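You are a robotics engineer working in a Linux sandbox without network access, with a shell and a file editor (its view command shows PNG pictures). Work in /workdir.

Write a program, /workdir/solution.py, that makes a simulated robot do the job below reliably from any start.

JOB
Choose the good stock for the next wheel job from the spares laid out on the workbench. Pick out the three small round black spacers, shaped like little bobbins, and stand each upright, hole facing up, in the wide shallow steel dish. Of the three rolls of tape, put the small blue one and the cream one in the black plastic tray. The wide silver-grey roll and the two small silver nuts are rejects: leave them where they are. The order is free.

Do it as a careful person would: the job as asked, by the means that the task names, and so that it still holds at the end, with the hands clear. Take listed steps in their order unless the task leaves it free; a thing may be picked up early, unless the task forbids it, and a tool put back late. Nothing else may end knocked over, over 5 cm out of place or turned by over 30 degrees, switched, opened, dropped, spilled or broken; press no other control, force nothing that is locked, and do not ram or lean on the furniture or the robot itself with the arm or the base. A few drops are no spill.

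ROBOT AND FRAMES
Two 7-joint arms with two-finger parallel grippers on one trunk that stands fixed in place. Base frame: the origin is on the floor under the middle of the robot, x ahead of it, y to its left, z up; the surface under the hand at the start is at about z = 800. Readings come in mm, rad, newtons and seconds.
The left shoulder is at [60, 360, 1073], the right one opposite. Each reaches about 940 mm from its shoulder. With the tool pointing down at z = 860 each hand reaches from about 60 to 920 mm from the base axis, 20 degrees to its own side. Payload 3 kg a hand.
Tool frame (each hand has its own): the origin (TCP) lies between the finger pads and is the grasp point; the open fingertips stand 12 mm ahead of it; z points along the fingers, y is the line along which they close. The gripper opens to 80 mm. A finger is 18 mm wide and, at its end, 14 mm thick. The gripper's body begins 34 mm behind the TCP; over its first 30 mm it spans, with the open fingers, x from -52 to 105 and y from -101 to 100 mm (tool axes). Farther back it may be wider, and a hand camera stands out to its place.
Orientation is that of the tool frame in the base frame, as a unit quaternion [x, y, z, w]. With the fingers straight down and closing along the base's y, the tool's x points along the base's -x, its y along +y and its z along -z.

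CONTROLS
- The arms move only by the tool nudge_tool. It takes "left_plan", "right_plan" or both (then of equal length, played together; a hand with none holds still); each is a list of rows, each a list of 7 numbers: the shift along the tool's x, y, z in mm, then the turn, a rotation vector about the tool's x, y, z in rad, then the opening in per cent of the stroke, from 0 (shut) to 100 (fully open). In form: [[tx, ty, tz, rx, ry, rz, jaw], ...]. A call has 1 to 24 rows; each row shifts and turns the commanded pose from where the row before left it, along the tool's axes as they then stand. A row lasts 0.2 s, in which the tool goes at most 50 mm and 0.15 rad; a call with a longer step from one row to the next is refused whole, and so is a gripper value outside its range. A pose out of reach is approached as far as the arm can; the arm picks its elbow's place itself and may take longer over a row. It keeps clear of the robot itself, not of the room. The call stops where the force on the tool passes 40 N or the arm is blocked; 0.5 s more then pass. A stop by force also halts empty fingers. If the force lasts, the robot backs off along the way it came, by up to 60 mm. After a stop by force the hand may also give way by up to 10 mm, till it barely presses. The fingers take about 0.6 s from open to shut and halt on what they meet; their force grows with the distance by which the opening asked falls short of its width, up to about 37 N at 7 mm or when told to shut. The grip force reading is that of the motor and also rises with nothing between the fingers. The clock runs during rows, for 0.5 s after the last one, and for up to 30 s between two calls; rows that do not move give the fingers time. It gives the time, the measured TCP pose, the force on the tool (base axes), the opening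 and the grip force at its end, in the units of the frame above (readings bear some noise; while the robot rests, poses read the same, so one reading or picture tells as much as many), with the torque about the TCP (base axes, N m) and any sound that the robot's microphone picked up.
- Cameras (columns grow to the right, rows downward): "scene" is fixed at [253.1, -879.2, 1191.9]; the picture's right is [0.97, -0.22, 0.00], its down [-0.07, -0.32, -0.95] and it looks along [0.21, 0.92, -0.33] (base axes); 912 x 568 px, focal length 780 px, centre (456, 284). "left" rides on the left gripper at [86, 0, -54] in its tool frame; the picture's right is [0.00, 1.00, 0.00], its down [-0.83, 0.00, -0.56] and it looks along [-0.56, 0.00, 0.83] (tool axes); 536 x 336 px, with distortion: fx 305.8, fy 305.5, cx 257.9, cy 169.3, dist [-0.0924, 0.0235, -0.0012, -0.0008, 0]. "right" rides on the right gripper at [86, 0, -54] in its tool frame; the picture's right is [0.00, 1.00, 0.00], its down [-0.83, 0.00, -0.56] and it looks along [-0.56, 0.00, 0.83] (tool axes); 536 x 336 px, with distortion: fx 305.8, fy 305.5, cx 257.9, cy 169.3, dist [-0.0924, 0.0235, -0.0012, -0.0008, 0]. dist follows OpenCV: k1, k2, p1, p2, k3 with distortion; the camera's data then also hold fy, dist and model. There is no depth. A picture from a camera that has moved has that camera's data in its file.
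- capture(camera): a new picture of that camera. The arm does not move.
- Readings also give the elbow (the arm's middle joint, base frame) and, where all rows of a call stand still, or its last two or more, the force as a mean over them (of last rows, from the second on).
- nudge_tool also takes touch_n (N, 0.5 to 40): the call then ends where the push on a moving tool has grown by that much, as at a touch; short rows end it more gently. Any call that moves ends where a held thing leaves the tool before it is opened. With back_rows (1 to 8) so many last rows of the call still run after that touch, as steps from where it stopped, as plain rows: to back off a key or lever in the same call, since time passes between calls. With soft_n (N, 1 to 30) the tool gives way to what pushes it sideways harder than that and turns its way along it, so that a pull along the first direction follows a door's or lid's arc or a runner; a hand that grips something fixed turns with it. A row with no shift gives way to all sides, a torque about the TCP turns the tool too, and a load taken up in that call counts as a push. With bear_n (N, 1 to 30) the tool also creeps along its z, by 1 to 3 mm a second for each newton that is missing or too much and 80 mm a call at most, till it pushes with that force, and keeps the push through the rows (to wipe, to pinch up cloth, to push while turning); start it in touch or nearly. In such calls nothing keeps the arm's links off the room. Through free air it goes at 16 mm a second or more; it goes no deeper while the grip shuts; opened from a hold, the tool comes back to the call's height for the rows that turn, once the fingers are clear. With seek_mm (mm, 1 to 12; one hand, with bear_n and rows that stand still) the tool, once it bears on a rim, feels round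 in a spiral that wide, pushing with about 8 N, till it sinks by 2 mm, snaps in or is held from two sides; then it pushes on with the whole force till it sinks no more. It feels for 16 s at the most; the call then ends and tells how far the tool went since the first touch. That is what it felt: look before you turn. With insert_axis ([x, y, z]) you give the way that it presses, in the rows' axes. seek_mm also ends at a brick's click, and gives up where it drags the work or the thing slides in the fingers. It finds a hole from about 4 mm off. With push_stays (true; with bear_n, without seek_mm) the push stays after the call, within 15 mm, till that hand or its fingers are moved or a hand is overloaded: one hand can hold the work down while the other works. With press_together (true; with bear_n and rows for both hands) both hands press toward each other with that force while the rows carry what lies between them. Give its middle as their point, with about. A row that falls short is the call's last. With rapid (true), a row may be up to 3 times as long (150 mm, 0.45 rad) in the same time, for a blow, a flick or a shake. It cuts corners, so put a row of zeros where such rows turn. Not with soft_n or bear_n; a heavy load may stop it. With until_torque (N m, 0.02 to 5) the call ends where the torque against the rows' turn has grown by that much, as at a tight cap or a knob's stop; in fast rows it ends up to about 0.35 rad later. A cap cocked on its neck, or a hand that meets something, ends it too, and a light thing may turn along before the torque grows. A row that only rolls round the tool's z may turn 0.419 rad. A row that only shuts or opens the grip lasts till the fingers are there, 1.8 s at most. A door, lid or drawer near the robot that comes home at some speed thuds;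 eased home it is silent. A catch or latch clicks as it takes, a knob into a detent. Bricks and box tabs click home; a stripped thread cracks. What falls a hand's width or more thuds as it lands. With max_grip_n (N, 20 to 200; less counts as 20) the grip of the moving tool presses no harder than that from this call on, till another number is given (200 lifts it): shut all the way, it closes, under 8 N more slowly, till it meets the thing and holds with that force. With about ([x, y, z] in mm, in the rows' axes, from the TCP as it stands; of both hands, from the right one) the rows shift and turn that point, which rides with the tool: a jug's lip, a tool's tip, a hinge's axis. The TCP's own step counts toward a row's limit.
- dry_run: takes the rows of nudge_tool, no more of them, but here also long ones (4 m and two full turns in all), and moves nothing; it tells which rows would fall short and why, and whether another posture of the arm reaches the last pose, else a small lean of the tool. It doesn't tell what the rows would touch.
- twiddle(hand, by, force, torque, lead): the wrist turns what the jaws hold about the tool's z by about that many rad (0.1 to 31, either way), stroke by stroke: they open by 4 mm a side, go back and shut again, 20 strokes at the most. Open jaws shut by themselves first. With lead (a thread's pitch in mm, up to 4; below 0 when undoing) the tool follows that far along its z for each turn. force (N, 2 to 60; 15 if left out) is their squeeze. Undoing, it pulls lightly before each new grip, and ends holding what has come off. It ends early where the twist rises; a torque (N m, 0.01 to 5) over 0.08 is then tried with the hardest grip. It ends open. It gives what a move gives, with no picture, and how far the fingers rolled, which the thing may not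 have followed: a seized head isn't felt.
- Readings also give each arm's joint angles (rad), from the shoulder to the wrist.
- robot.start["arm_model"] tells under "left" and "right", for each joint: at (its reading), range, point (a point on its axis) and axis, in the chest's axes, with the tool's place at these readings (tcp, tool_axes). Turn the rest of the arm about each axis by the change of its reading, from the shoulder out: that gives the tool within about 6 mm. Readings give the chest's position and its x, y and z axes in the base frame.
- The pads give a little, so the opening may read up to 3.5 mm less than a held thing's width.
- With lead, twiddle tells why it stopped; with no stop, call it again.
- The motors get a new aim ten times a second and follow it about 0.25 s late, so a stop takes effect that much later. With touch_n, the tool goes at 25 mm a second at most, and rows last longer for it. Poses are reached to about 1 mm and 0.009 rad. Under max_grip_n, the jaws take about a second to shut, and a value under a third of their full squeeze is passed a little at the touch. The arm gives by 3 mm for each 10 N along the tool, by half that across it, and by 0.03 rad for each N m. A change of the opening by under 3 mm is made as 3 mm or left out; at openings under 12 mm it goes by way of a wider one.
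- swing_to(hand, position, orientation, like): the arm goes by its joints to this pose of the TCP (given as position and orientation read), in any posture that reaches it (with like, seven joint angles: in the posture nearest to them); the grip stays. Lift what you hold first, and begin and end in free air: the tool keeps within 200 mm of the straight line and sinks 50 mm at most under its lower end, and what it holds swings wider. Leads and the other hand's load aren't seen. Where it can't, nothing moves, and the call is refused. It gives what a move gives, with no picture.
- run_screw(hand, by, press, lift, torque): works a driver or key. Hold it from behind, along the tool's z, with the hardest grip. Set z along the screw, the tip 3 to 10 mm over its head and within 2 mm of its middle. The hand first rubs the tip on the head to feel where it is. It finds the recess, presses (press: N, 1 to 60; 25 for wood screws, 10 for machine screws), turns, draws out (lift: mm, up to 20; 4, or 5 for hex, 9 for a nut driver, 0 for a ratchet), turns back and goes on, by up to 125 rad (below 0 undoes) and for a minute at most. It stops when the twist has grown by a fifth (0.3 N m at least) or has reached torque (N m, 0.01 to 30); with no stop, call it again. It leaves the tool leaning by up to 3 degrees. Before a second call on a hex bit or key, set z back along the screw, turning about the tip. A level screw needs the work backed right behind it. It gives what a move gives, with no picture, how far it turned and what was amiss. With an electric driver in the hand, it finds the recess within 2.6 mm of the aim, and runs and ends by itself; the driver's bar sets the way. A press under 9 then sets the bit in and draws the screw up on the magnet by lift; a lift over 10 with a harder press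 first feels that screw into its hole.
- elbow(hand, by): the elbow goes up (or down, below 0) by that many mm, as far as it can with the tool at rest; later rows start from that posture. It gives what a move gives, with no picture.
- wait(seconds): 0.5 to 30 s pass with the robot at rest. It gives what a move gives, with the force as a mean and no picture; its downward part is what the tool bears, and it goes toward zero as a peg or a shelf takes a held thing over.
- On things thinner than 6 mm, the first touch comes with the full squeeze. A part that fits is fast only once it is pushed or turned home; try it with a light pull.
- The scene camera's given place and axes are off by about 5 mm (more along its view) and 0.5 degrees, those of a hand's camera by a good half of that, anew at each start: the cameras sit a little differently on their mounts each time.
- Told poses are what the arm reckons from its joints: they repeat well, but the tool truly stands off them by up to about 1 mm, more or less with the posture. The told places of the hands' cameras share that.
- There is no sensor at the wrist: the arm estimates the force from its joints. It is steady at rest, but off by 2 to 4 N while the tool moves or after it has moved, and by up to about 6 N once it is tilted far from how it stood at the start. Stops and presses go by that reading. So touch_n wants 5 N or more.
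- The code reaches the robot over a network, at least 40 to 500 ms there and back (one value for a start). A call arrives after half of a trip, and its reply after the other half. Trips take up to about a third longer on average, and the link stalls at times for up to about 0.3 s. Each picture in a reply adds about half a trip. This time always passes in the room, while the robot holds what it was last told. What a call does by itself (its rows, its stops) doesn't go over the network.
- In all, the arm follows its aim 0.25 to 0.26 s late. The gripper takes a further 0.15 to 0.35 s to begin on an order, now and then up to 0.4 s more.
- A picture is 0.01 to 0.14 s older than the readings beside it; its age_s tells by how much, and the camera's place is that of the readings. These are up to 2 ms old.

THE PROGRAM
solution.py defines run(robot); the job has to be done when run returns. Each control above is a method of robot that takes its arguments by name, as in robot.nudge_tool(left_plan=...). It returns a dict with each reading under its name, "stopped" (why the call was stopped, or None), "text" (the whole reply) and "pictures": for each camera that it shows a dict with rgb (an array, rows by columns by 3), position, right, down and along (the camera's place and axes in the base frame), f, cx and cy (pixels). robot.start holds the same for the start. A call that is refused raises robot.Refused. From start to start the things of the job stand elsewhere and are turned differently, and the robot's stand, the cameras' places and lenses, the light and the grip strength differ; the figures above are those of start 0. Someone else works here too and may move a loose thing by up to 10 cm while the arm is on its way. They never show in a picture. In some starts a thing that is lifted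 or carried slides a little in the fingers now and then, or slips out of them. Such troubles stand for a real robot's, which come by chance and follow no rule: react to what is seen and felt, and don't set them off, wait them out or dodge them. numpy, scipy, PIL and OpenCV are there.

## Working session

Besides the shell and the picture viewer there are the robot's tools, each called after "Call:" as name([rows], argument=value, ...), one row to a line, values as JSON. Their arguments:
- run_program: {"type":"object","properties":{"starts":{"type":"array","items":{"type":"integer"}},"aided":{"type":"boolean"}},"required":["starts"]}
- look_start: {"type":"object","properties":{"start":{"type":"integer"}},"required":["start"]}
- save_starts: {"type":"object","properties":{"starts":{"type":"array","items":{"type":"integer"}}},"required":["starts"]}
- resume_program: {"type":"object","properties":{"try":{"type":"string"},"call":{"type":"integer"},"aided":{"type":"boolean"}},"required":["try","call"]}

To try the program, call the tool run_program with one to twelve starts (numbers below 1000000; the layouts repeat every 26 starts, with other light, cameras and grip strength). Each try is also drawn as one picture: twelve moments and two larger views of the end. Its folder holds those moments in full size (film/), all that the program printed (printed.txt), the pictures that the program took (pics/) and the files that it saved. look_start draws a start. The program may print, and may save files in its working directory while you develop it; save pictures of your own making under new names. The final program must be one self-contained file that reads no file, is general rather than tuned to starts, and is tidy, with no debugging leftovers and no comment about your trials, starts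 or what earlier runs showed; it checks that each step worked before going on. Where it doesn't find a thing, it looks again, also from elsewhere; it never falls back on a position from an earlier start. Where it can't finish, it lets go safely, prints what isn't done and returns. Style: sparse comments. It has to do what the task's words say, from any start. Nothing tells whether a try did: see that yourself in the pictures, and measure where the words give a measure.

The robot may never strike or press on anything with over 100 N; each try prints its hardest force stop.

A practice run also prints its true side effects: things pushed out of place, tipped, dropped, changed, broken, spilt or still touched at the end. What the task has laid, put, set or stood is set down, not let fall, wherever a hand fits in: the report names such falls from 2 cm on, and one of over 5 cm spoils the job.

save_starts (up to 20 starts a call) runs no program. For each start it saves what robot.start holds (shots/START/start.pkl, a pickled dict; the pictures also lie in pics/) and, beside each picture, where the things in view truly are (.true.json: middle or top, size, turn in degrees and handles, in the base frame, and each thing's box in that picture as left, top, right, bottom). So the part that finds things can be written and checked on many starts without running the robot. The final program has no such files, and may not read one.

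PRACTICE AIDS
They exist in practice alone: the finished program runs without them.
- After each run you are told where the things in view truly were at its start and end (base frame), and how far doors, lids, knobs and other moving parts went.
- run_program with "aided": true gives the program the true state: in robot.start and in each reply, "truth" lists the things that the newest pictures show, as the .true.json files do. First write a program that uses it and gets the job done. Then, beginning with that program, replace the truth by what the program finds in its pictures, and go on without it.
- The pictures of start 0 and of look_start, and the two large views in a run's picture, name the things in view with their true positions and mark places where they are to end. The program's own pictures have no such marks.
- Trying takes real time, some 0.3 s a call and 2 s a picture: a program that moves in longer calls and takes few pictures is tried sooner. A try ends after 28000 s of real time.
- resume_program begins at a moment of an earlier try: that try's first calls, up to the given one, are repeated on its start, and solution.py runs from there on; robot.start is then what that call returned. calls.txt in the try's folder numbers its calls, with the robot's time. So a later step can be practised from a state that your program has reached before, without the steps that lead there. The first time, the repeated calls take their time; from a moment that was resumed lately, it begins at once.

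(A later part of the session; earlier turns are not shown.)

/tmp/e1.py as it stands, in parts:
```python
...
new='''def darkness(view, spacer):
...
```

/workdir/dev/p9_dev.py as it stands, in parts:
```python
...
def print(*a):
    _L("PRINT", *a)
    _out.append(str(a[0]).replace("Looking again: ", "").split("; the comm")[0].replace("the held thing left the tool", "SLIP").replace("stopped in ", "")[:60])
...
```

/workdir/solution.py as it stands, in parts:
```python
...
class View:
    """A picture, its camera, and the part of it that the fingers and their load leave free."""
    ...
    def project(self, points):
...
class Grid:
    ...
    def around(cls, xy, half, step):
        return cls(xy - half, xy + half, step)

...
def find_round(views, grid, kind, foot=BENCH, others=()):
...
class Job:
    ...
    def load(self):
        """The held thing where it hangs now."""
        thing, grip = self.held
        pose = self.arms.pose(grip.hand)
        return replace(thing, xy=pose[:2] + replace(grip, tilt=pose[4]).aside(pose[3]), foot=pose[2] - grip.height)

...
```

View /tmp/ends.png

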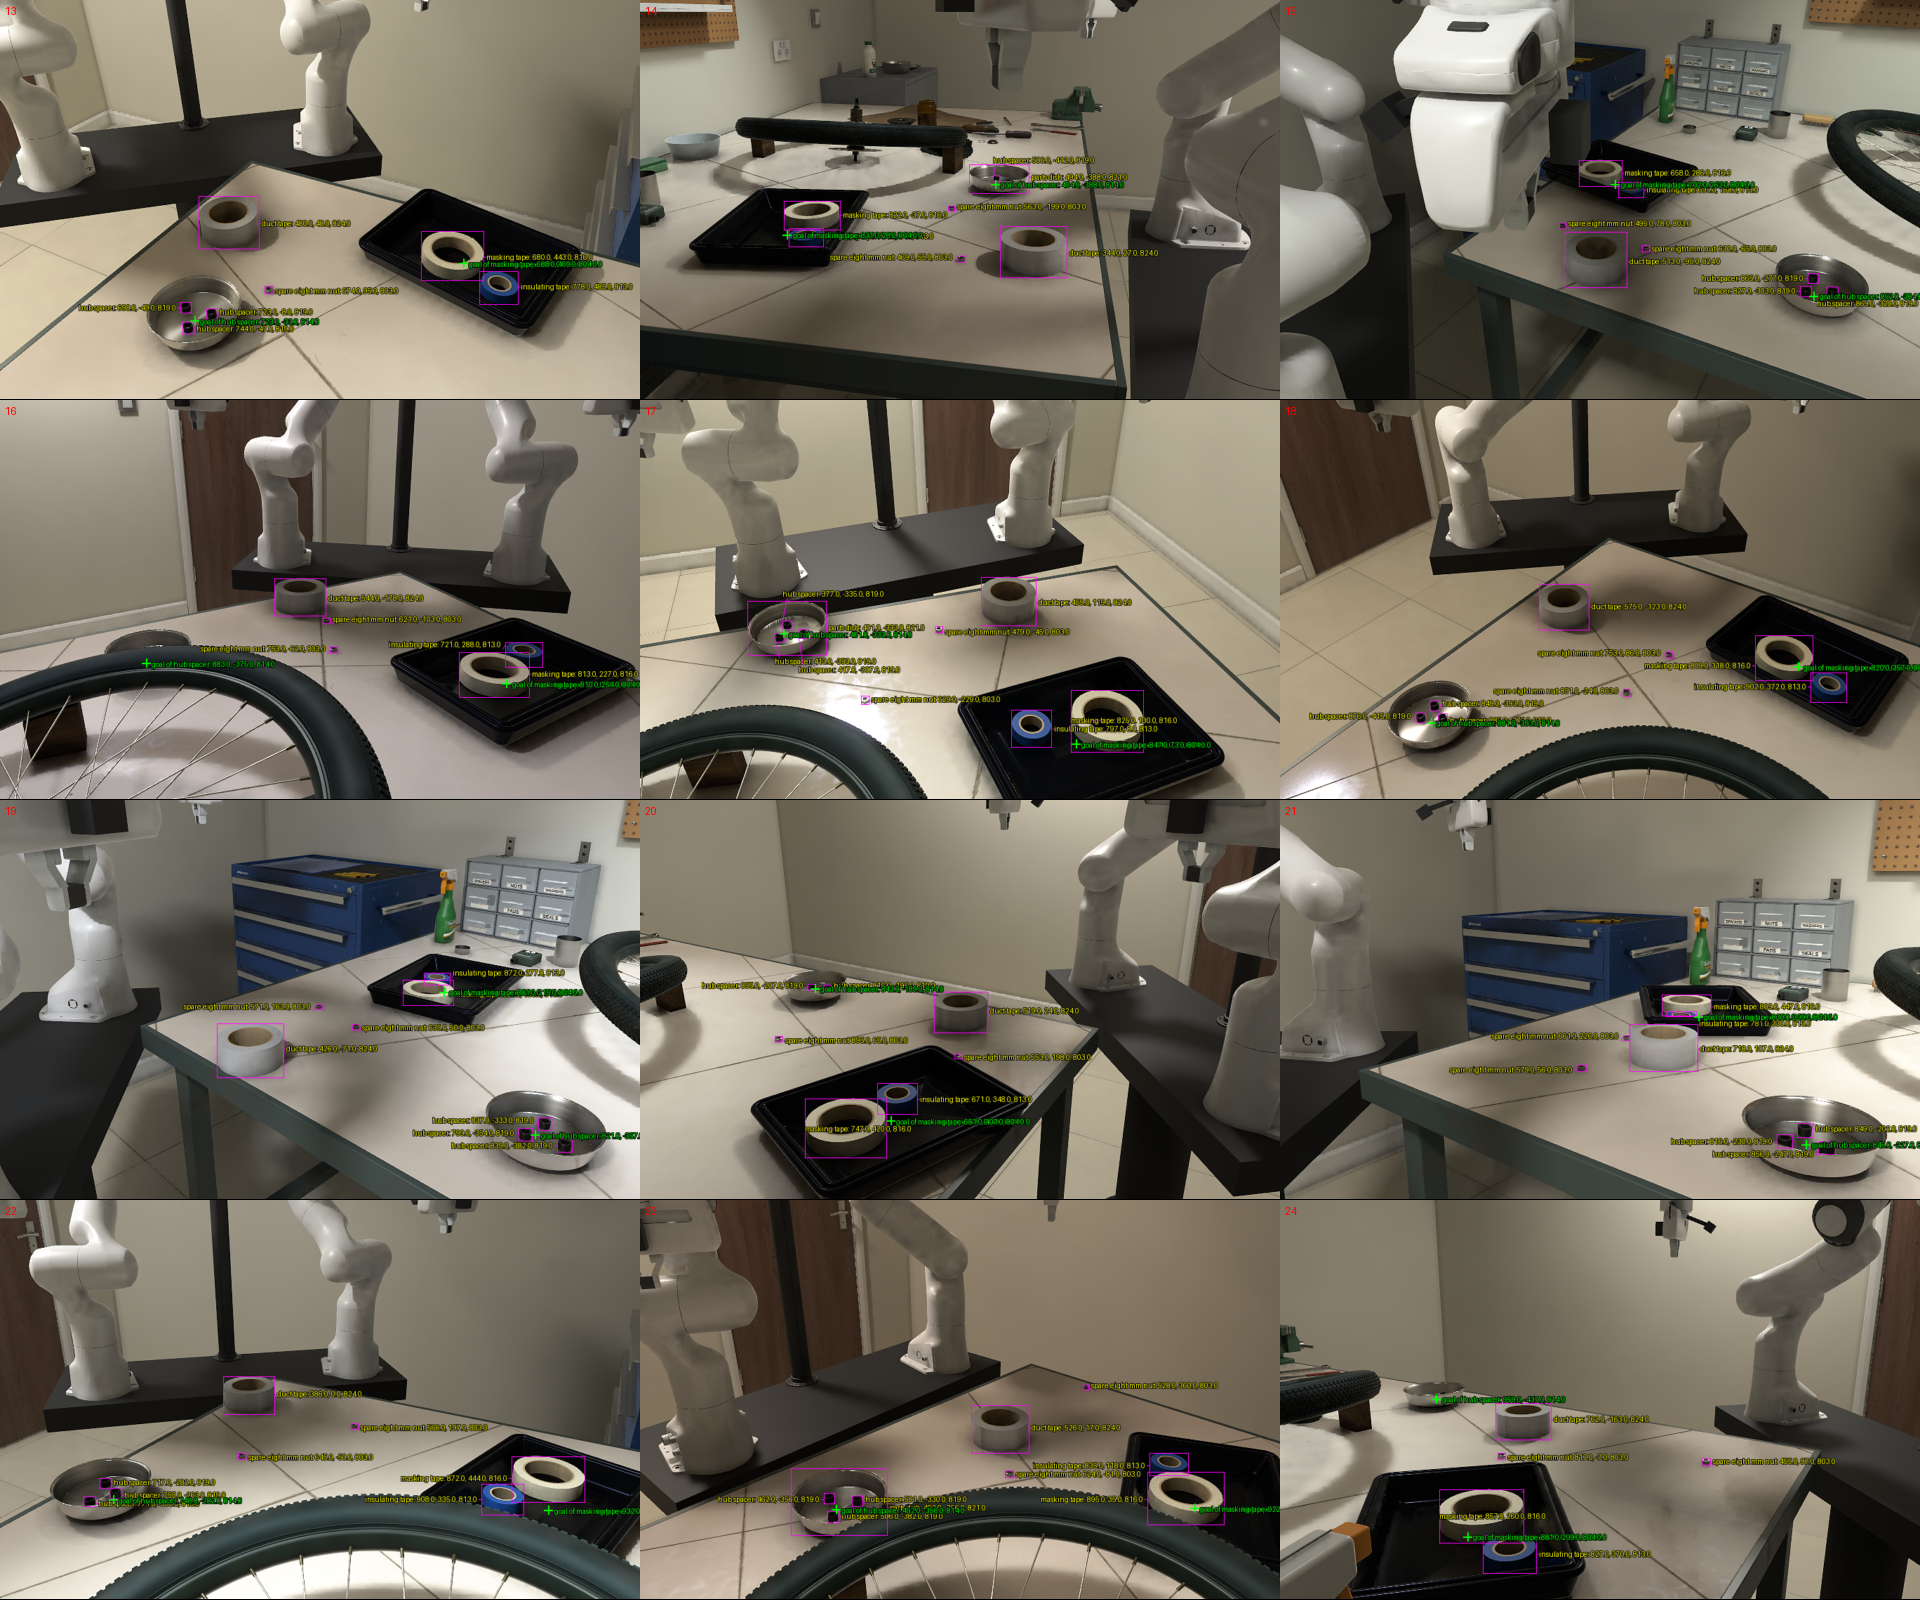

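```bash
cd /workdir && cmp solution.py runs/019_start23/solution.py && echo same; cp solution.py dev/final_019.py; ls runs/019_start17/pics | grep png | tr '\n' ' '; echo; ls runs/019_start23/pics | grep png | tr '\n' ' '; echo; cat runs/019_start17/calls.txt | sed -n 150,215p | tr '\n' ';'
```

```text
same
000_left.png 000_right.png 000_scene.png 002_left.png 003_right.png 006_left.png 007_right.png 009_left.png 010_right.png 013_left.png 014_right.png 018_right.png 025_left.png 042_left.png 051_right.png 067_right.png 071_right.png 089_right.png 096_left.png 111_left.png 112_right.png 115_left.png 116_right.png 118_left.png 119_right.png 121_left.png 122_right.png 126_right.png 128_right.png 130_right.png 132_right.png 140_left.png 153_left.png 155_right.png 157_left.png 158_right.png 160_left.png 161_right.png 163_left.png 164_right.png 168_right.png 170_right.png 172_right.png 174_right.png 180_left.png 196_left.png 199_left.png 210_left.png 211_right.png 213_left.png 214_right.png 217_left.png 218_right.png 220_left.png 221_right.png 224_right.png 226_right.png 229_right.png 231_right.png 238_left.png 252_left.png 256_left.png 257_right.png 259_left.png 260_right.png 262_left.png 264_right.png 266_left.png 267_right.png 270_right.png 272_right.png 274_right.png 276_right.png 
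000_left.png 000_right.png 000_scene.png 002_left.png 003_right.png 006_left.png 007_right.png 009_left.png 010_right.png 013_left.png 014_right.png 018_right.png 026_left.png 046_left.png 056_right.png 072_right.png 077_right.png 095_right.png 102_left.png 119_left.png 122_left.png 139_left.png 145_left.png 146_right.png 148_left.png 149_right.png 151_left.png 152_right.png 154_left.png 155_right.png 159_right.png 161_right.png 163_right.png 165_right.png 
150 333.9 s nudge_tool;151 335.4 s nudge_tool;152 337.4 s nudge_tool;153 339.4 s nudge_tool;154 343.8 s nudge_tool;155 346.4 s nudge_tool;156 349.4 s nudge_tool;157 351.2 s nudge_tool;158 352.7 s nudge_tool;159 354.6 s nudge_tool;160 359.2 s nudge_tool;161 363.8 s nudge_tool;162 364.2 s capture;163 365.7 s dry_run;164 370.6 s nudge_tool;165 371.0 s capture;166 372.9 s nudge_tool;167 376.1 s nudge_tool;168 377.5 s nudge_tool;169 379.3 s nudge_tool;170 381.4 s nudge_tool;171 386.0 s nudge_tool;172 390.6 s nudge_tool;173 395.2 s nudge_tool;174 399.3 s nudge_tool;175 399.8 s capture;176 400.5 s capture;177 404.1 s nudge_tool;178 404.6 s capture;179 405.2 s capture;180 408.2 s nudge_tool;181 408.6 s capture;182 409.3 s capture;183 413.0 s nudge_tool;184 413.4 s capture;185 414.1 s capture;186 422.7 s nudge_tool;187 426.7 s nudge_tool;188 427.1 s capture;189 429.4 s nudge_tool;190 429.9 s capture;191 431.8 s nudge_tool;192 432.2 s capture;193 434.4 s nudge_tool;194 434.8 s capture;195 437.9 s nudge_tool;196 441.3 s nudge_tool;197 441.7 s dry_run;198 447.4 s nudge_tool;199 453.1 s nudge_tool;200 453.6 s capture;201 455.8 s nudge_tool;202 458.7 s nudge_tool;203 460.2 s nudge_tool;204 462.3 s nudge_tool;205 464.3 s nudge_tool;206 469.3 s nudge_tool;207 472.1 s nudge_tool;208 475.1 s nudge_tool;209 476.9 s nudge_tool;210 478.4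 s nudge_tool;211 480.3 s nudge_tool;212 482.1 s nudge_tool;213 482.6 s capture;214 484.8 s nudge_tool;215 490.5 s swing_to;
```

```bash
cd /workdir && python3 - <<'E'
from PIL import Image, ImageDraw
fs=['019_start17/pics/196_left.png','019_start17/pics/199_left.png','019_start17/pics/238_left.png','019_start23/pics/119_left.png','019_start23/pics/139_left.png','019_start23/pics/151_left.png']
W=Image.new('RGB',(536*3,336*2))
for i,f in enumerate(fs):
    im=Image.open('runs/'+f).convert('RGB'); ImageDraw.Draw(im).text((5,5),f,fill=(255,0,0)); W.paste(im,(536*(i%3),336*(i//3)))
W.save('/tmp/c.png')
import json,numpy as np,sys
sys.path.insert(0,'/workdir')
import solution as S
def V(f):
    j=json.load(open('runs/'+f.replace('.png','.json'))); 
    j=j.get('camera',j) if isinstance(j.get('camera'),dict) else j
    j['rgb']=np.array(Image.open('runs/'+f).convert('RGB')); return j
print({k:v for k,v in V(fs[0]).items() if k!='rgb'})
E
```

```text
{'position': [847.2, 155.5, 998.6], 'right': [0.8044, -0.5941, -0.0002], 'down': [-0.5594, -0.7575, 0.3366], 'along': [-0.2001, -0.2706, -0.9417], 'f': 305.8, 'cx': 257.9, 'cy': 169.3, 'fy': 305.5, 'dist': [-0.0924, 0.0235, -0.0012, -0.0008, 0], 'model': 'radial', 'age_s': 0.023}
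```

View /tmp/c.png

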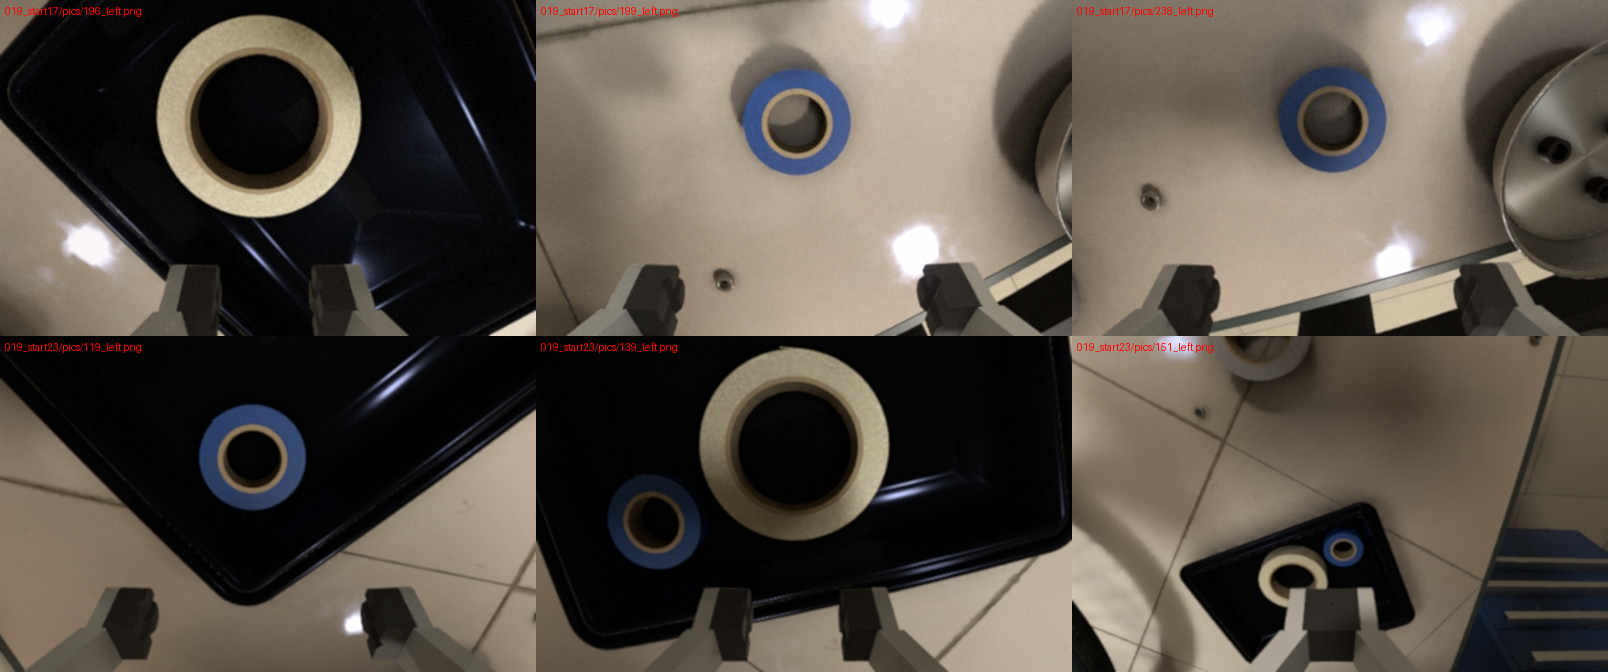

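```bash
cd /workdir && python3 - <<'E'
import json,numpy as np,sys
from PIL import Image
sys.path.insert(0,'/workdir')
import solution as S
def V(f):
    j=json.load(open('runs/'+f.replace('.png','.json'))); j['rgb']=np.array(Image.open('runs/'+f).convert('RGB')); return S.View(j)
for f in ['019_start17/pics/199_left.png','019_start17/pics/238_left.png']:
    print(f,S.find_round([V(f)],S.Grid.around(np.array([540.,-162]),130,1),'blue'))
for f in ['019_start23/pics/119_left.png','019_start23/pics/139_left.png']:
    print(f,S.find_round([V(f)],S.Grid.around(np.array([835.,118]),100,1),'blue',804))
E
```

```text
019_start17/pics/199_left.png Thing(kind='blue', xy=array([ 543.10715433, -166.01208402]), foot=800.0, yaw=0.0, score=0.9816572070121765, lying=False, lean=0.0)
019_start17/pics/238_left.png Thing(kind='blue', xy=array([ 483.65586296, -187.85946015]), foot=800.0, yaw=0.0, score=0.9726687669754028, lying=False, lean=0.0)
019_start23/pics/119_left.png Thing(kind='blue', xy=array([835.87904375, 116.53772134]), foot=804, yaw=0.0, score=0.8694353699684143, lying=False, lean=0.0)
019_start23/pics/139_left.png Thing(kind='blue', xy=array([837.78987646, 114.69858032]), foot=804, yaw=0.0, score=0.8288623094558716, lying=False, lean=0.0)
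```

Call:
run_program(starts=[25,1040,2081,3122,4163,5204,6245,7286,8327,9368,10409,11450], aided=false)

```text
start 25: the program ran to its end; ended at 243 s after 129 calls; force stops 0; side effects: none; picture: runs/020_start25/film.png
truly, at the start (base frame, mm): hub spacer middle [605.0, 254.0, 805.0], turned 42.0 degrees; dish top [488.0, -393.0, 814.0], turned 55.0 degrees; hub spacer middle [543.0, 224.0, 805.0], turned -82.0 degrees; hub spacer middle [456.0, 31.0, 805.0], turned 82.0 degrees; insulating tape middle [326.0, -158.0, 809.0], turned -119.0 degrees; tray top [878.0, 228.0, 804.0], turned 70.0 degrees; masking tape middle [371.0, 144.0, 812.0], turned -171.0 degrees; duct tape middle [322.0, -20.0, 824.0], turned 52.0 degrees; spare eight mm nut middle [467.0, 305.0, 803.0], turned -2.0 degrees; spare eight mm nut middle [582.0, -167.0, 803.0], turned 141.0 degrees; parts dish middle [488.0, -393.0, 821.0], turned 55.0 degrees
truly, at the end (base frame, mm): hub spacer middle [496.0, -422.0, 819.0], turned -75.0 degrees; dish top [488.0, -393.0, 814.0], turned 55.0 degrees; hub spacer middle [465.0, -392.0, 819.0], turned -137.0 degrees; hub spacer middle [499.0, -376.0, 819.0], turned 39.0 degrees; insulating tape middle [804.0, 300.0, 813.0], turned -60.0 degrees; tray top [878.0, 228.0, 804.0], turned 70.0 degrees; masking tape middle [856.0, 212.0, 816.0], turned -145.0 degrees; duct tape middle [322.0, -20.0, 824.0], turned 52.0 degrees; spare eight mm nut middle [467.0, 305.0, 803.0], turned -2.0 degrees; spare eight mm nut middle [582.0, -167.0, 803.0], turned 141.0 degrees; parts dish middle [488.0, -393.0, 821.0], turned 55.0 degrees
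truly, parts that move: degreaser spray trigger turns from 0 (shut) to 20 (open) degrees: -0 at the start, -0 to -0 on the way, -0 at the end
Done.

start 1040: the program ran to its end; ended at 371 s after 207 calls; force stops 0; side effects: none; picture: runs/020_start1040/film.png
truly, at the start (base frame, mm): hub spacer middle [339.0, 227.0, 805.0], turned -152.0 degrees; dish top [517.0, -343.0, 814.0], turned -75.0 degrees; hub spacer middle [542.0, -36.0, 805.0], turned -107.0 degrees; hub spacer middle [398.0, -112.0, 805.0], turned -127.0 degrees; insulating tape middle [557.0, 55.0, 809.0], turned 66.0 degrees; tray top [809.0, 244.0, 804.0], turned 167.0 degrees; masking tape middle [428.0, 289.0, 812.0], turned -170.0 degrees; duct tape middle [415.0, 128.0, 824.0], turned 104.0 degrees; spare eight mm nut middle [598.0, 319.0, 803.0], turned 116.0 degrees; spare eight mm nut middle [509.0, -83.0, 803.0], turned -175.0 degrees; parts dish middle [517.0, -343.0, 821.0], turned -75.0 degrees; parts tray middle [809.0, 244.0, 820.0], turned 167.0 degrees
truly, at the end (base frame, mm): hub spacer middle [532.0, -366.0, 819.0], turned -176.0 degrees; dish top [517.0, -343.0, 814.0], turned -75.0 degrees; hub spacer middle [494.0, -341.0, 819.0], turned -154.0 degrees; hub spacer middle [533.0, -321.0, 819.0], turned -158.0 degrees; insulating tape middle [805.0, 200.0, 813.0], turned 85.0 degrees; tray top [809.0, 244.0, 804.0], turned 167.0 degrees; masking tape middle [811.0, 311.0, 816.0], turned -162.0 degrees; duct tape middle [415.0, 128.0, 824.0], turned 104.0 degrees; spare eight mm nut middle [598.0, 319.0, 803.0], turned 116.0 degrees; spare eight mm nut middle [509.0, -83.0, 803.0], turned -175.0 degrees; parts dish middle [517.0, -343.0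, 821.0], turned -75.0 degrees
Looking again: stopped in row 11 (right hand): the held thing left the tool; the commanded pose is now the measured one
Looking again: stopped in row 14 (right hand): the held thing left the tool; the commanded pose is now the measured one
Done.

start 2081: the program ran to its end; ended at 295 s after 135 calls; force stops 0; side effects: none; picture: runs/020_start2081/film.png
truly, at the start (base frame, mm): hub spacer middle [584.0, 90.0, 805.0], turned -29.0 degrees; dish top [937.0, -332.0, 814.0], turned -53.0 degrees; hub spacer middle [422.0, 110.0, 805.0], turned -143.0 degrees; hub spacer middle [627.0, 44.0, 805.0], turned 78.0 degrees; insulating tape middle [620.0, -297.0, 809.0], turned 133.0 degrees; tray top [868.0, 304.0, 804.0], turned -123.0 degrees; masking tape middle [398.0, -2.0, 812.0], turned -49.0 degrees; duct tape middle [533.0, -90.0, 824.0], turned 142.0 degrees; spare eight mm nut middle [644.0, 232.0, 803.0], turned 108.0 degrees; spare eight mm nut middle [718.0, 59.0, 803.0], turned -174.0 degrees; parts tray middle [868.0, 304.0, 820.0], turned -123.0 degrees
truly, at the end (base frame, mm): hub spacer middle [926.0, -351.0, 819.0], turned -10.0 degrees; dish top [937.0, -332.0, 814.0], turned -53.0 degrees; hub spacer middle [925.0, -312.0, 819.0], turned -111.0 degrees; hub spacer middle [902.0, -332.0, 819.0], turned -157.0 degrees; insulating tape middle [909.0, 278.0, 813.0], turned 177.0 degrees; tray top [868.0, 304.0, 804.0], turned -123.0 degrees; masking tape middle [812.0, 319.0, 816.0], turned -7.0 degrees; duct tape middle [533.0, -90.0, 824.0], turned 142.0 degrees; spare eight mm nut middle [644.0, 232.0, 803.0], turned 108.0 degrees; spare eight mm nut middle [718.0, 59.0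, 803.0], turned -174.0 degrees
Done.

start 3122: the program ran to its end; ended at 267 s after 129 calls; force stops 0; side effects: none; picture: runs/020_start3122/film.png
truly, at the start (base frame, mm): hub spacer middle [513.0, 87.0, 805.0], turned 48.0 degrees; dish top [899.0, -432.0, 814.0], turned 104.0 degrees; hub spacer middle [641.0, -152.0, 805.0], turned 156.0 degrees; hub spacer middle [768.0, -122.0, 805.0], turned 17.0 degrees; insulating tape middle [594.0, -251.0, 809.0], turned 152.0 degrees; tray top [783.0, 314.0, 804.0], turned -33.0 degrees; masking tape middle [405.0, 74.0, 812.0], turned 49.0 degrees; duct tape middle [534.0, -74.0, 824.0], turned 103.0 degrees; spare eight mm nut middle [684.0, -52.0, 803.0], turned 62.0 degrees; spare eight mm nut middle [912.0, -58.0, 803.0], turned 107.0 degrees; parts tray middle [783.0, 314.0, 820.0], turned -33.0 degrees
truly, at the end (base frame, mm): hub spacer middle [866.0, -430.0, 819.0], turned 50.0 degrees; dish top [899.0, -432.0, 814.0], turned 104.0 degrees; hub spacer middle [894.0, -409.0, 819.0], turned -108.0 degrees; hub spacer middle [890.0, -452.0, 819.0], turned 7.0 degrees; insulating tape middle [862.0, 367.0, 813.0], turned -163.0 degrees; tray top [783.0, 314.0, 804.0], turned -33.0 degrees; masking tape middle [792.0, 287.0, 816.0], turned 82.0 degrees; duct tape middle [534.0, -74.0, 824.0], turned 103.0 degrees; spare eight mm nut middle [684.0, -52.0, 803.0], turned 62.0 degrees; spare eight mm nut middle [912.0, -58.0, 803.0], turned 107.0 degrees
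truly, parts that move: degreaser spray trigger turns from 0 (shut) to 20 (open) degrees: -0 at the start, -0 to -0 on the way, -0 at the end
Done.

start 4163: the program ran to its end; ended at 280 s after 137 calls; force stops 0; side effects: none; picture: runs/020_start4163/film.png
truly, at the start (base frame, mm): hub spacer middle [443.0, 445.0, 805.0], turned -2.0 degrees; dish top [468.0, -396.0, 814.0], turned -156.0 degrees; hub spacer middle [577.0, 249.0, 805.0], turned 129.0 degrees; hub spacer middle [586.0, -1.0, 805.0], turned -12.0 degrees; insulating tape middle [461.0, -123.0, 809.0], turned -89.0 degrees; tray top [840.0, 289.0, 804.0], turned 159.0 degrees; masking tape middle [466.0, 274.0, 812.0], turned 162.0 degrees; duct tape middle [456.0, 58.0, 824.0], turned 95.0 degrees; spare eight mm nut middle [570.0, 377.0, 803.0], turned 31.0 degrees; spare eight mm nut middle [495.0, -39.0, 803.0], turned -141.0 degrees; wooden chock middle [717.0, -399.0, 838.0], turned -93.0 degrees; parts dish middle [468.0, -396.0, 821.0], turned -156.0 degrees
truly, at the end (base frame, mm): hub spacer middle [444.0, -390.0, 819.0], turned -166.0 degrees; dish top [468.0, -396.0, 814.0], turned -156.0 degrees; hub spacer middle [480.0, -422.0, 819.0], turned 30.0 degrees; hub spacer middle [478.0, -375.0, 819.0], turned -48.0 degrees; insulating tape middle [809.0, 224.0, 813.0], turned -49.0 degrees; tray top [840.0, 289.0, 804.0], turned 159.0 degrees; masking tape middle [840.0, 331.0, 816.0], turned 172.0 degrees; duct tape middle [456.0, 58.0, 824.0], turned 95.0 degrees; spare eight mm nut middle [570.0, 377.0, 803.0], turned 31.0 degrees; spare eight mm nut middle [495.0, -39.0, 803.0], turned -141.0 degrees; parts dish middle [468.0, -396.0,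 821.0], turned -156.0 degrees
truly, parts that move: freehub body turns from 0 (shut) to 360 (open) degrees: 0 at the start, 0 to 0 on the way, 0 at the end
Done.

start 5204: the program ran to its end; ended at 272 s after 130 calls; force stops 0; side effects: none; picture: runs/020_start5204/film.png
truly, at the start (base frame, mm): hub spacer middle [502.0, 85.0, 805.0], turned -61.0 degrees; dish top [858.0, -218.0, 814.0], turned -124.0 degrees; hub spacer middle [481.0, 118.0, 805.0], turned -1.0 degrees; hub spacer middle [759.0, -46.0, 805.0], turned 57.0 degrees; insulating tape middle [538.0, -82.0, 809.0], turned 117.0 degrees; tray top [644.0, 421.0, 804.0], turned 0.0 degrees; masking tape middle [282.0, 151.0, 812.0], turned -39.0 degrees; duct tape middle [400.0, 17.0, 824.0], turned -77.0 degrees; spare eight mm nut middle [566.0, 173.0, 803.0], turned -82.0 degrees; spare eight mm nut middle [441.0, 148.0, 803.0], turned 58.0 degrees; parts tray middle [644.0, 421.0, 820.0], turned 0.0 degrees; parts dish middle [858.0, -218.0, 821.0], turned -124.0 degrees
truly, at the end (base frame, mm): hub spacer middle [865.0, -237.0, 819.0], turned 1.0 degrees; dish top [858.0, -218.0, 814.0], turned -124.0 degrees; hub spacer middle [828.0, -221.0, 819.0], turned -69.0 degrees; hub spacer middle [857.0, -194.0, 819.0], turned 44.0 degrees; insulating tape middle [600.0, 348.0, 813.0], turned 158.0 degrees; tray top [644.0, 421.0, 804.0], turned 0.0 degrees; masking tape middle [623.0, 468.0, 816.0], turned 15.0 degrees; duct tape middle [400.0, 17.0, 824.0], turned -77.0 degrees; spare eight mm nut middle [566.0, 173.0, 803.0], turned -82.0 degrees; spare eight mm nut middle [441.0, 148.0, 803.0], turned 58.0 degrees
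truly, parts that move: degreaser spray trigger turns from 0 (shut) to 20 (open) degrees: -0 at the start, -0 to -0 on the way, -0 at the end
Done.

start 6245: the program ran to its end; ended at 391 s after 176 calls; force stops 0; side effects: none; picture: runs/020_start6245/film.png
truly, at the start (base frame, mm): hub spacer middle [528.0, 278.0, 805.0], turned 22.0 degrees; dish top [826.0, -252.0, 814.0], turned 12.0 degrees; hub spacer middle [448.0, 79.0, 805.0], turned -28.0 degrees; hub spacer middle [882.0, -131.0, 805.0], turned -174.0 degrees; insulating tape middle [558.0, -190.0, 809.0], turned -98.0 degrees; tray top [797.0, 361.0, 804.0], turned -78.0 degrees; masking tape middle [353.0, 163.0, 812.0], turned -53.0 degrees; duct tape middle [615.0, -47.0, 824.0], turned 129.0 degrees; spare eight mm nut middle [461.0, -13.0, 803.0], turned 30.0 degrees; spare eight mm nut middle [916.0, 78.0, 803.0], turned -179.0 degrees; parts dish middle [826.0, -252.0, 821.0], turned 12.0 degrees; parts tray middle [797.0, 361.0, 820.0], turned -78.0 degrees
truly, at the end (base frame, mm): hub spacer middle [836.0, -225.0, 819.0], turned -11.0 degrees; dish top [826.0, -251.0, 814.0], turned 12.0 degrees; hub spacer middle [843.0, -270.0, 819.0], turned 50.0 degrees; hub spacer middle [803.0, -253.0, 819.0], turned -136.0 degrees; insulating tape middle [752.0, 311.0, 813.0], turned -55.0 degrees; tray top [797.0, 361.0, 804.0], turned -78.0 degrees; masking tape middle [823.0, 390.0, 816.0], turned -17.0 degrees; duct tape middle [615.0, -47.0, 824.0], turned 129.0 degrees; spare eight mm nut middle [461.0, -13.0, 803.0], turned 30.0 degrees; spare eight mm nut middle [916.0, 78.0, 803.0], turned -179.0 degrees
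Looking again: the fingers missed the spacer
Done.

start 7286: the program ran to its end; ended at 246 s after 132 calls; force stops 0; side effects: none; picture: runs/020_start7286/film.png
truly, at the start (base frame, mm): hub spacer middle [469.0, 211.0, 805.0], turned -62.0 degrees; dish top [933.0, -349.0, 814.0], turned 132.0 degrees; hub spacer middle [440.0, 7.0, 805.0], turned -126.0 degrees; hub spacer middle [589.0, 17.0, 805.0], turned 49.0 degrees; insulating tape middle [744.0, -59.0, 809.0], turned -58.0 degrees; tray top [844.0, 323.0, 804.0], turned -32.0 degrees; masking tape middle [494.0, 99.0, 812.0], turned 135.0 degrees; duct tape middle [526.0, -79.0, 824.0], turned -84.0 degrees; spare eight mm nut middle [691.0, 19.0, 803.0], turned -118.0 degrees; spare eight mm nut middle [824.0, -169.0, 803.0], turned -144.0 degrees
truly, at the end (base frame, mm): hub spacer middle [919.0, -368.0, 819.0], turned -79.0 degrees; dish top [933.0, -349.0, 814.0], turned 132.0 degrees; hub spacer middle [897.0, -349.0, 819.0], turned -79.0 degrees; hub spacer middle [920.0, -330.0, 819.0], turned 115.0 degrees; insulating tape middle [833.0, 225.0, 813.0], turned -36.0 degrees; tray top [844.0, 323.0, 804.0], turned -32.0 degrees; masking tape middle [821.0, 334.0, 816.0], turned 164.0 degrees; duct tape middle [526.0, -79.0, 824.0], turned -84.0 degrees; spare eight mm nut middle [691.0, 19.0, 803.0], turned -118.0 degrees; spare eight mm nut middle [824.0, -169.0, 803.0], turned -144.0 degrees
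Done.

start 8327: the program ran to its end; ended at 239 s after 127 calls; force stops 0; side effects: none; picture: runs/020_start8327/film.png
truly, at the start (base frame, mm): hub spacer middle [467.0, 242.0, 805.0], turned -77.0 degrees; dish top [723.0, -247.0, 814.0], turned -2.0 degrees; hub spacer middle [770.0, -37.0, 805.0], turned -75.0 degrees; hub spacer middle [814.0, -50.0, 805.0], turned 10.0 degrees; insulating tape middle [856.0, -101.0, 809.0], turned 133.0 degrees; tray top [698.0, 342.0, 804.0], turned 123.0 degrees; masking tape middle [387.0, 85.0, 812.0], turned 42.0 degrees; duct tape middle [517.0, -72.0, 824.0], turned 140.0 degrees; spare eight mm nut middle [629.0, -137.0, 803.0], turned 52.0 degrees; spare eight mm nut middle [634.0, -37.0, 803.0], turned 166.0 degrees; parts tray middle [698.0, 342.0, 820.0], turned 123.0 degrees; parts dish middle [723.0, -247.0, 821.0], turned -2.0 degrees
truly, at the end (base frame, mm): hub spacer middle [698.0, -246.0, 819.0], turned -123.0 degrees; dish top [724.0, -247.0, 814.0], turned -2.0 degrees; hub spacer middle [726.0, -220.0, 819.0], turned -73.0 degrees; hub spacer middle [747.0, -267.0, 819.0], turned -55.0 degrees; insulating tape middle [643.0, 256.0, 813.0], turned 172.0 degrees; tray top [698.0, 342.0, 804.0], turned 123.0 degrees; masking tape middle [759.0, 361.0, 816.0], turned 85.0 degrees; duct tape middle [517.0, -72.0, 824.0], turned 140.0 degrees; spare eight mm nut middle [629.0, -137.0, 803.0], turned 52.0 degrees; spare eight mm nut middle [634.0, -37.0, 803.0], turned 166.0 degrees
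truly, parts that move: pump key slides from 0 (shut) to 2 (open) mm: -0 at the start, -0 to -0 on the way, -0 at the end; degreaser spray trigger turns from 0 (shut) to 20 (open) degrees: -0 at the start, -0 to -0 on the way, -0 at the end
Done.

start 9368: the program ran to its end; ended at 320 s after 167 calls; force stops 0; side effects: none; picture: runs/020_start9368/film.png
truly, at the start (base frame, mm): hub spacer middle [654.0, -139.0, 805.0], turned -4.0 degrees; dish top [874.0, -588.0, 814.0], turned 51.0 degrees; hub spacer middle [463.0, 41.0, 805.0], turned 104.0 degrees; hub spacer middle [704.0, -193.0, 805.0], turned 134.0 degrees; insulating tape middle [511.0, -265.0, 809.0], turned -28.0 degrees; tray top [809.0, 94.0, 804.0], turned 151.0 degrees; masking tape middle [307.0, 2.0, 812.0], turned -144.0 degrees; duct tape middle [560.0, -95.0, 824.0], turned -49.0 degrees; spare eight mm nut middle [478.0, -136.0, 803.0], turned -68.0 degrees; spare eight mm nut middle [580.0, -349.0, 803.0], turned 33.0 degrees
truly, at the end (base frame, mm): hub spacer middle [872.0, -569.0, 819.0], turned 134.0 degrees; dish top [874.0, -588.0, 814.0], turned 51.0 degrees; hub spacer middle [842.0, -581.0, 819.0], turned -146.0 degrees; hub spacer middle [862.0, -610.0, 819.0], turned 133.0 degrees; insulating tape middle [728.0, 32.0, 813.0], turned 21.0 degrees; tray top [809.0, 94.0, 804.0], turned 151.0 degrees; masking tape middle [796.0, 123.0, 816.0], turned -109.0 degrees; duct tape middle [560.0, -95.0, 824.0], turned -49.0 degrees; spare eight mm nut middle [580.0, -349.0, 803.0], turned 33.0 degrees
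Looking again: the hand met something on its way down to the blue tape
Done.

start 10409: the program ran to its end; ended at 387 s after 185 calls; force stops 0; side effects: none; picture: runs/020_start10409/film.png
truly, at the start (base frame, mm): hub spacer middle [536.0, 152.0, 805.0], turned 172.0 degrees; dish top [884.0, -399.0, 814.0], turned -74.0 degrees; hub spacer middle [778.0, -89.0, 805.0], turned 75.0 degrees; hub spacer middle [828.0, -139.0, 805.0], turned 152.0 degrees; insulating tape middle [676.0, -1.0, 809.0], turned -69.0 degrees; tray top [789.0, 393.0, 804.0], turned 141.0 degrees; masking tape middle [388.0, 168.0, 812.0], turned -155.0 degrees; duct tape middle [581.0, -167.0, 824.0], turned -148.0 degrees; spare eight mm nut middle [611.0, 89.0, 803.0], turned -114.0 degrees; spare eight mm nut middle [583.0, 28.0, 803.0], turned -173.0 degrees; parts tray middle [789.0, 393.0, 820.0], turned 141.0 degrees; parts dish middle [884.0, -399.0, 821.0], turned -74.0 degrees
truly, at the end (base frame, mm): hub spacer middle [883.0, -420.0, 819.0], turned -99.0 degrees; dish top [884.0, -399.0, 814.0], turned -74.0 degrees; hub spacer middle [851.0, -402.0, 819.0], turned 51.0 degrees; hub spacer middle [908.0, -413.0, 819.0], turned 144.0 degrees; insulating tape middle [815.0, 348.0, 813.0], turned -40.0 degrees; tray top [789.0, 393.0, 804.0], turned 141.0 degrees; masking tape middle [807.0, 458.0, 816.0], turned -128.0 degrees; duct tape middle [581.0, -167.0, 824.0], turned -148.0 degrees; spare eight mm nut middle [611.0, 89.0, 803.0], turned -114.0 degrees; spare eight mm nut middle [583.0, 28.0, 803.0], turned -173.0 degrees
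Looking again: stopped in row 3 (right hand): the held thing left the tool; the commanded pose is now the measured one
Looking again: stopped in row 5 (left hand): the held thing left the tool; the commanded pose is now the measured one
Done.

start 11450: the program ran to its end; ended at 341 s after 156 calls; force stops 0; side effects: none; picture: runs/020_start11450/film.png
truly, at the start (base frame, mm): hub spacer middle [612.0, 91.0, 805.0], turned -48.0 degrees; dish top [737.0, -233.0, 814.0], turned 125.0 degrees; hub spacer middle [393.0, 185.0, 805.0], turned -36.0 degrees; hub spacer middle [600.0, -144.0, 805.0], turned -51.0 degrees; insulating tape middle [546.0, -100.0, 809.0], turned 134.0 degrees; tray top [715.0, 303.0, 804.0], turned 129.0 degrees; masking tape middle [307.0, 70.0, 812.0], turned 34.0 degrees; duct tape middle [442.0, -38.0, 824.0], turned -51.0 degrees; spare eight mm nut middle [405.0, 83.0, 803.0], turned 7.0 degrees; spare eight mm nut middle [593.0, -50.0, 803.0], turned 164.0 degrees; parts tray middle [715.0, 303.0, 820.0], turned 129.0 degrees; parts dish middle [737.0, -233.0, 821.0], turned 125.0 degrees
truly, at the end (base frame, mm): hub spacer middle [745.0, -210.0, 819.0], turned -72.0 degrees; dish top [737.0, -233.0, 814.0], turned 125.0 degrees; hub spacer middle [713.0, -239.0, 819.0], turned -100.0 degrees; hub spacer middle [755.0, -256.0, 819.0], turned -64.0 degrees; insulating tape middle [803.0, 338.0, 813.0], turned 176.0 degrees; tray top [715.0, 303.0, 804.0], turned 129.0 degrees; masking tape middle [709.0, 272.0, 816.0], turned 78.0 degrees
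Looking again: stopped in row 11 (right hand): the held thing left the tool; the commanded pose is now the measured one
Done.
```

```bash
cd /workdir && python3 - <<'E'
import numpy as np, glob, json
from PIL import Image, ImageDraw
import solution as S
D={25:((488,-393,55),[(496,-422),(465,-392),(499,-376)],(878,228,70),(804,300),(856,212)),
1040:((517,-343,-75),[(532,-366),(494,-341),(533,-321)],(809,244,167),(805,200),(811,311)),
2081:((937,-332,-53),[(926,-351),(925,-312),(902,-332)],(868,304,-123),(909,278),(812,319)),
3122:((899,-432,104),[(866,-430),(894,-409),(890,-452)],(783,314,-33),(862,367),(792,287)),
4163:((468,-396,-156),[(444,-390),(480,-422),(478,-375)],(840,289,159),(809,224),(840,331)),
5204:((858,-218,-124),[(865,-237),(828,-221),(857,-194)],(644,421,0),(600,348),(623,468)),
6245:((826,-251,12),[(836,-225),(843,-270),(803,-253)],(797,361,-78),(752,311),(823,390)),
7286:((933,-349,132),[(919,-368),(897,-349),(920,-330)],(844,323,-32),(833,225),(821,334)),
8327:((724,-247,-2),[(698,-246),(726,-220),(747,-267)],(698,342,123),(643,256),(759,361)),
9368:((874,-588,51),[(872,-569),(842,-581),(862,-610)],(809,94,151),(728,32),(796,123)),
10409:((884,-399,-74),[(883,-420),(851,-402),(908,-413)],(789,393,141),(815,348),(807,458)),
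11450:((737,-233,125),[(745,-210),(713,-239),(755,-256)],(715,303,129),(803,338),(709,272))}
def loc(h,p):
    a=np.radians(h[2]);d=np.array(p)-h[:2];return np.abs([d[0]*np.cos(a)+d[1]*np.sin(a),-d[0]*np.sin(a)+d[1]*np.cos(a)])
for s,(d,sp,t,b,c) in D.items():
    print(s,'spacer r',[round(float(np.hypot(*loc(d,p)))) for p in sp],'| room blue',round((np.array([102,142])-loc(t,b)-31).min()),'cream',round((np.array([102,142])-loc(t,c)-56).min()),'| gap',round(np.hypot(*(np.array(b)-c))-87))
dish={13:(723,-33),14:(494,-388),15:(852,-304),16:(883,-375),17:(401,-333),18:(881,-393),19:(821,-357),20:(843,-189),21:(845,-227),22:(748,-282),23:(492,-356),24:(959,-437)}
dish.update({s:v[0][:2] for s,v in D.items()})
W=Image.new('RGB',(260*6,260*4))
for i,(s,xy) in enumerate(dish.items()):
    run=f"runs/{'019' if s<25 else '020'}_start{s}"
    f=sorted(glob.glob(run+'/pics/*.png'))[-1]
    j=json.load(open(f.replace('.png','.json'))); im=Image.open(f).convert('RGB'); j['rgb']=np.array(im)
    u,v=S.View(j).project(np.array([*xy,820.]))
    c=im.crop((int(u-110),int(v-110),int(u+110),int(v+110))).resize((260,260),Image.LANCZOS).point(lambda p:int(255*(p/255)**0.7))
    ImageDraw.Draw(c).text((4,4),str(s),fill=(255,0,0)); W.paste(c,(260*(i%6),260*(i//6)))
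W.save('/tmp/dishes.png')
E
cat runs/019_*/printed.txt runs/020_*/printed.txt | sed 's/stopped in row [0-9]* ([a-z]* hand): //' | sort | uniq -c; cmp solution.py runs/020_start25/solution.py && echo "solution.py is the tested file"; tail -25 solution.py
```

```text
25 spacer r [30, 23, 20] | room blue 17 cream 23 | gap 15
1040 spacer r [27, 23, 27] | room blue 65 cream 20 | gap 24
2081 spacer r [22, 23, 35] | room blue 62 cream 28 | gap 18
3122 spacer r [33, 24, 22] | room blue 24 cream 24 | gap 19
4163 spacer r [25, 29, 23] | room blue 39 cream 31 | gap 24
5204 spacer r [20, 30, 24] | room blue 27 cream 25 | gap 35
6245 spacer r [28, 25, 23] | room blue 31 cream 23 | gap 19
7286 spacer r [24, 36, 23] | room blue 22 cream 21 | gap 23
8327 spacer r [26, 27, 30] | room blue 18 cream 24 | gap 69
9368 spacer r [19, 33, 25] | room blue 18 cream 21 | gap 27
10409 spacer r [21, 33, 28] | room blue 22 cream 19 | gap 23
11450 spacer r [24, 25, 29] | room blue 21 cream 26 | gap 28
     24 Done.
      4 Looking again: the fingers missed the spacer
      2 Looking again: the hand met something on its way down to the blue tape
     13 Looking again: the held thing left the tool; the commanded pose is now the measured one
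solution.py is the tested file
                while self.next_thing():
                    self.transfer(self.next_thing())
            except Trouble as trouble:
                print(f"Looking again: {trouble}")

    def finish(self):
        for step in (self.recover, lambda: self.arms.park("left"), lambda: self.arms.park("right")):
            try:
                step()
            except Trouble as trouble:
                print(f"While clearing the hands: {trouble}")
        for kind in self.undone():
            missing = WANTED[kind] - len(self.placed(kind))
            print(f"Not done: {missing} {NAMES[kind]} not in place in the {HOLDERS[kind]}")
        if not self.undone():
            print("Done.")


def run(robot):
    job = Job(robot)
    try:
        job.work()
    except Exception as error:
        print(f"Cannot go on: {error!r}")
    job.finish()
```

View /tmp/dishes.png

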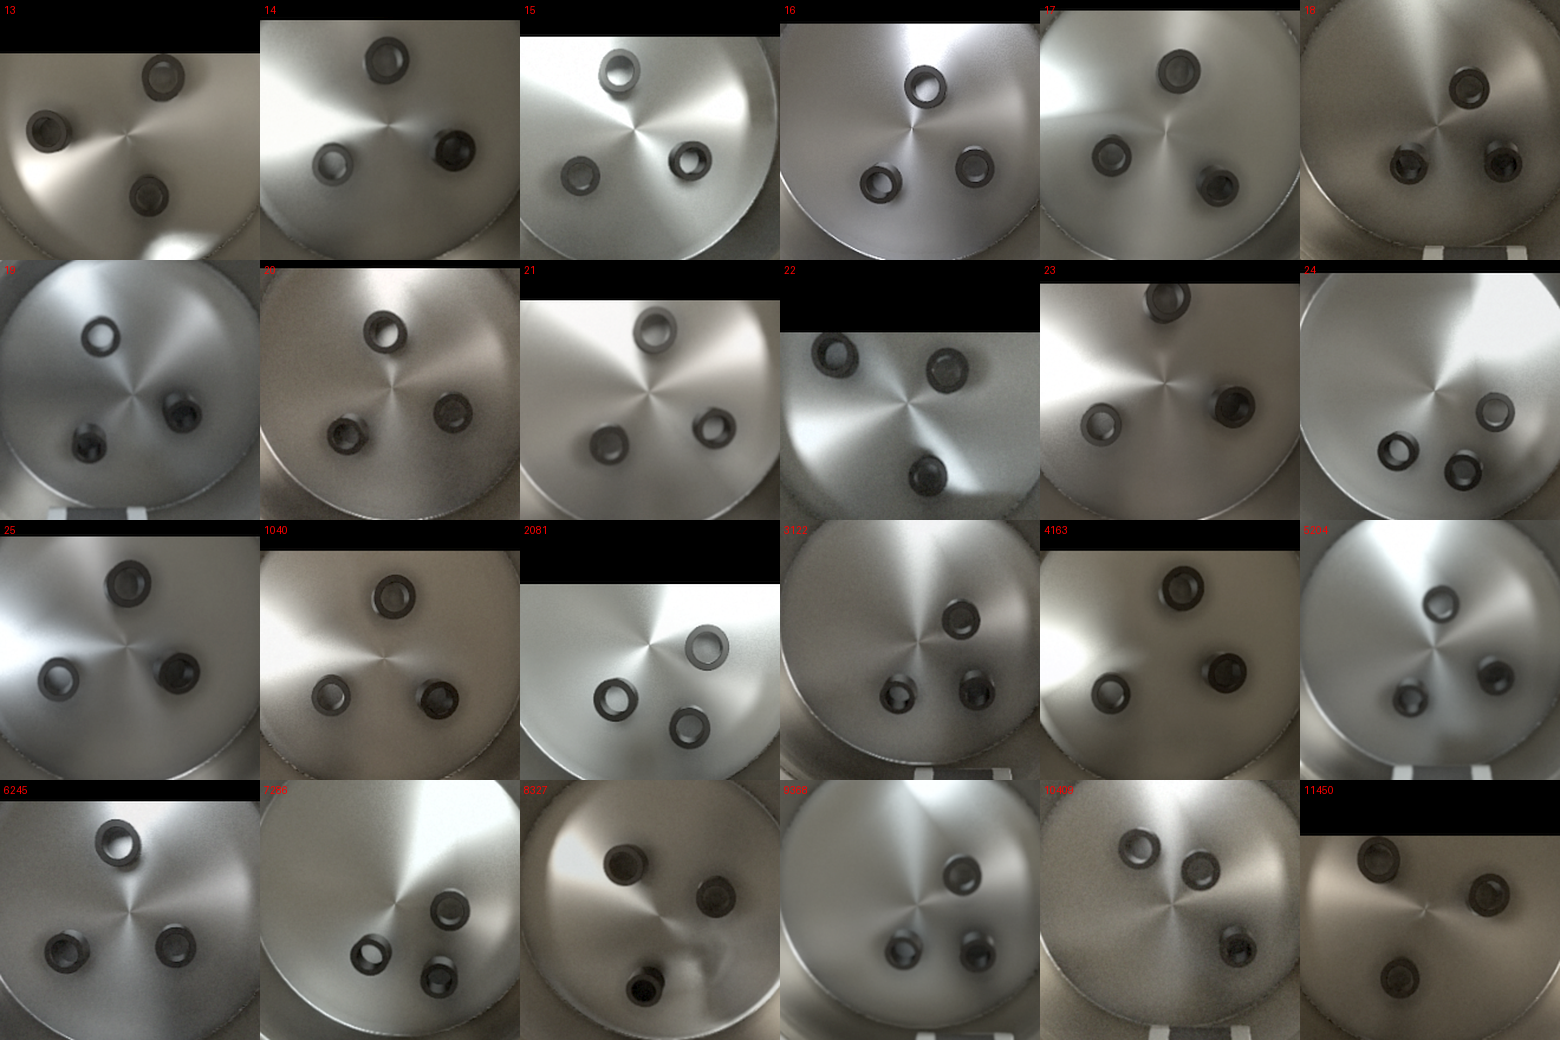

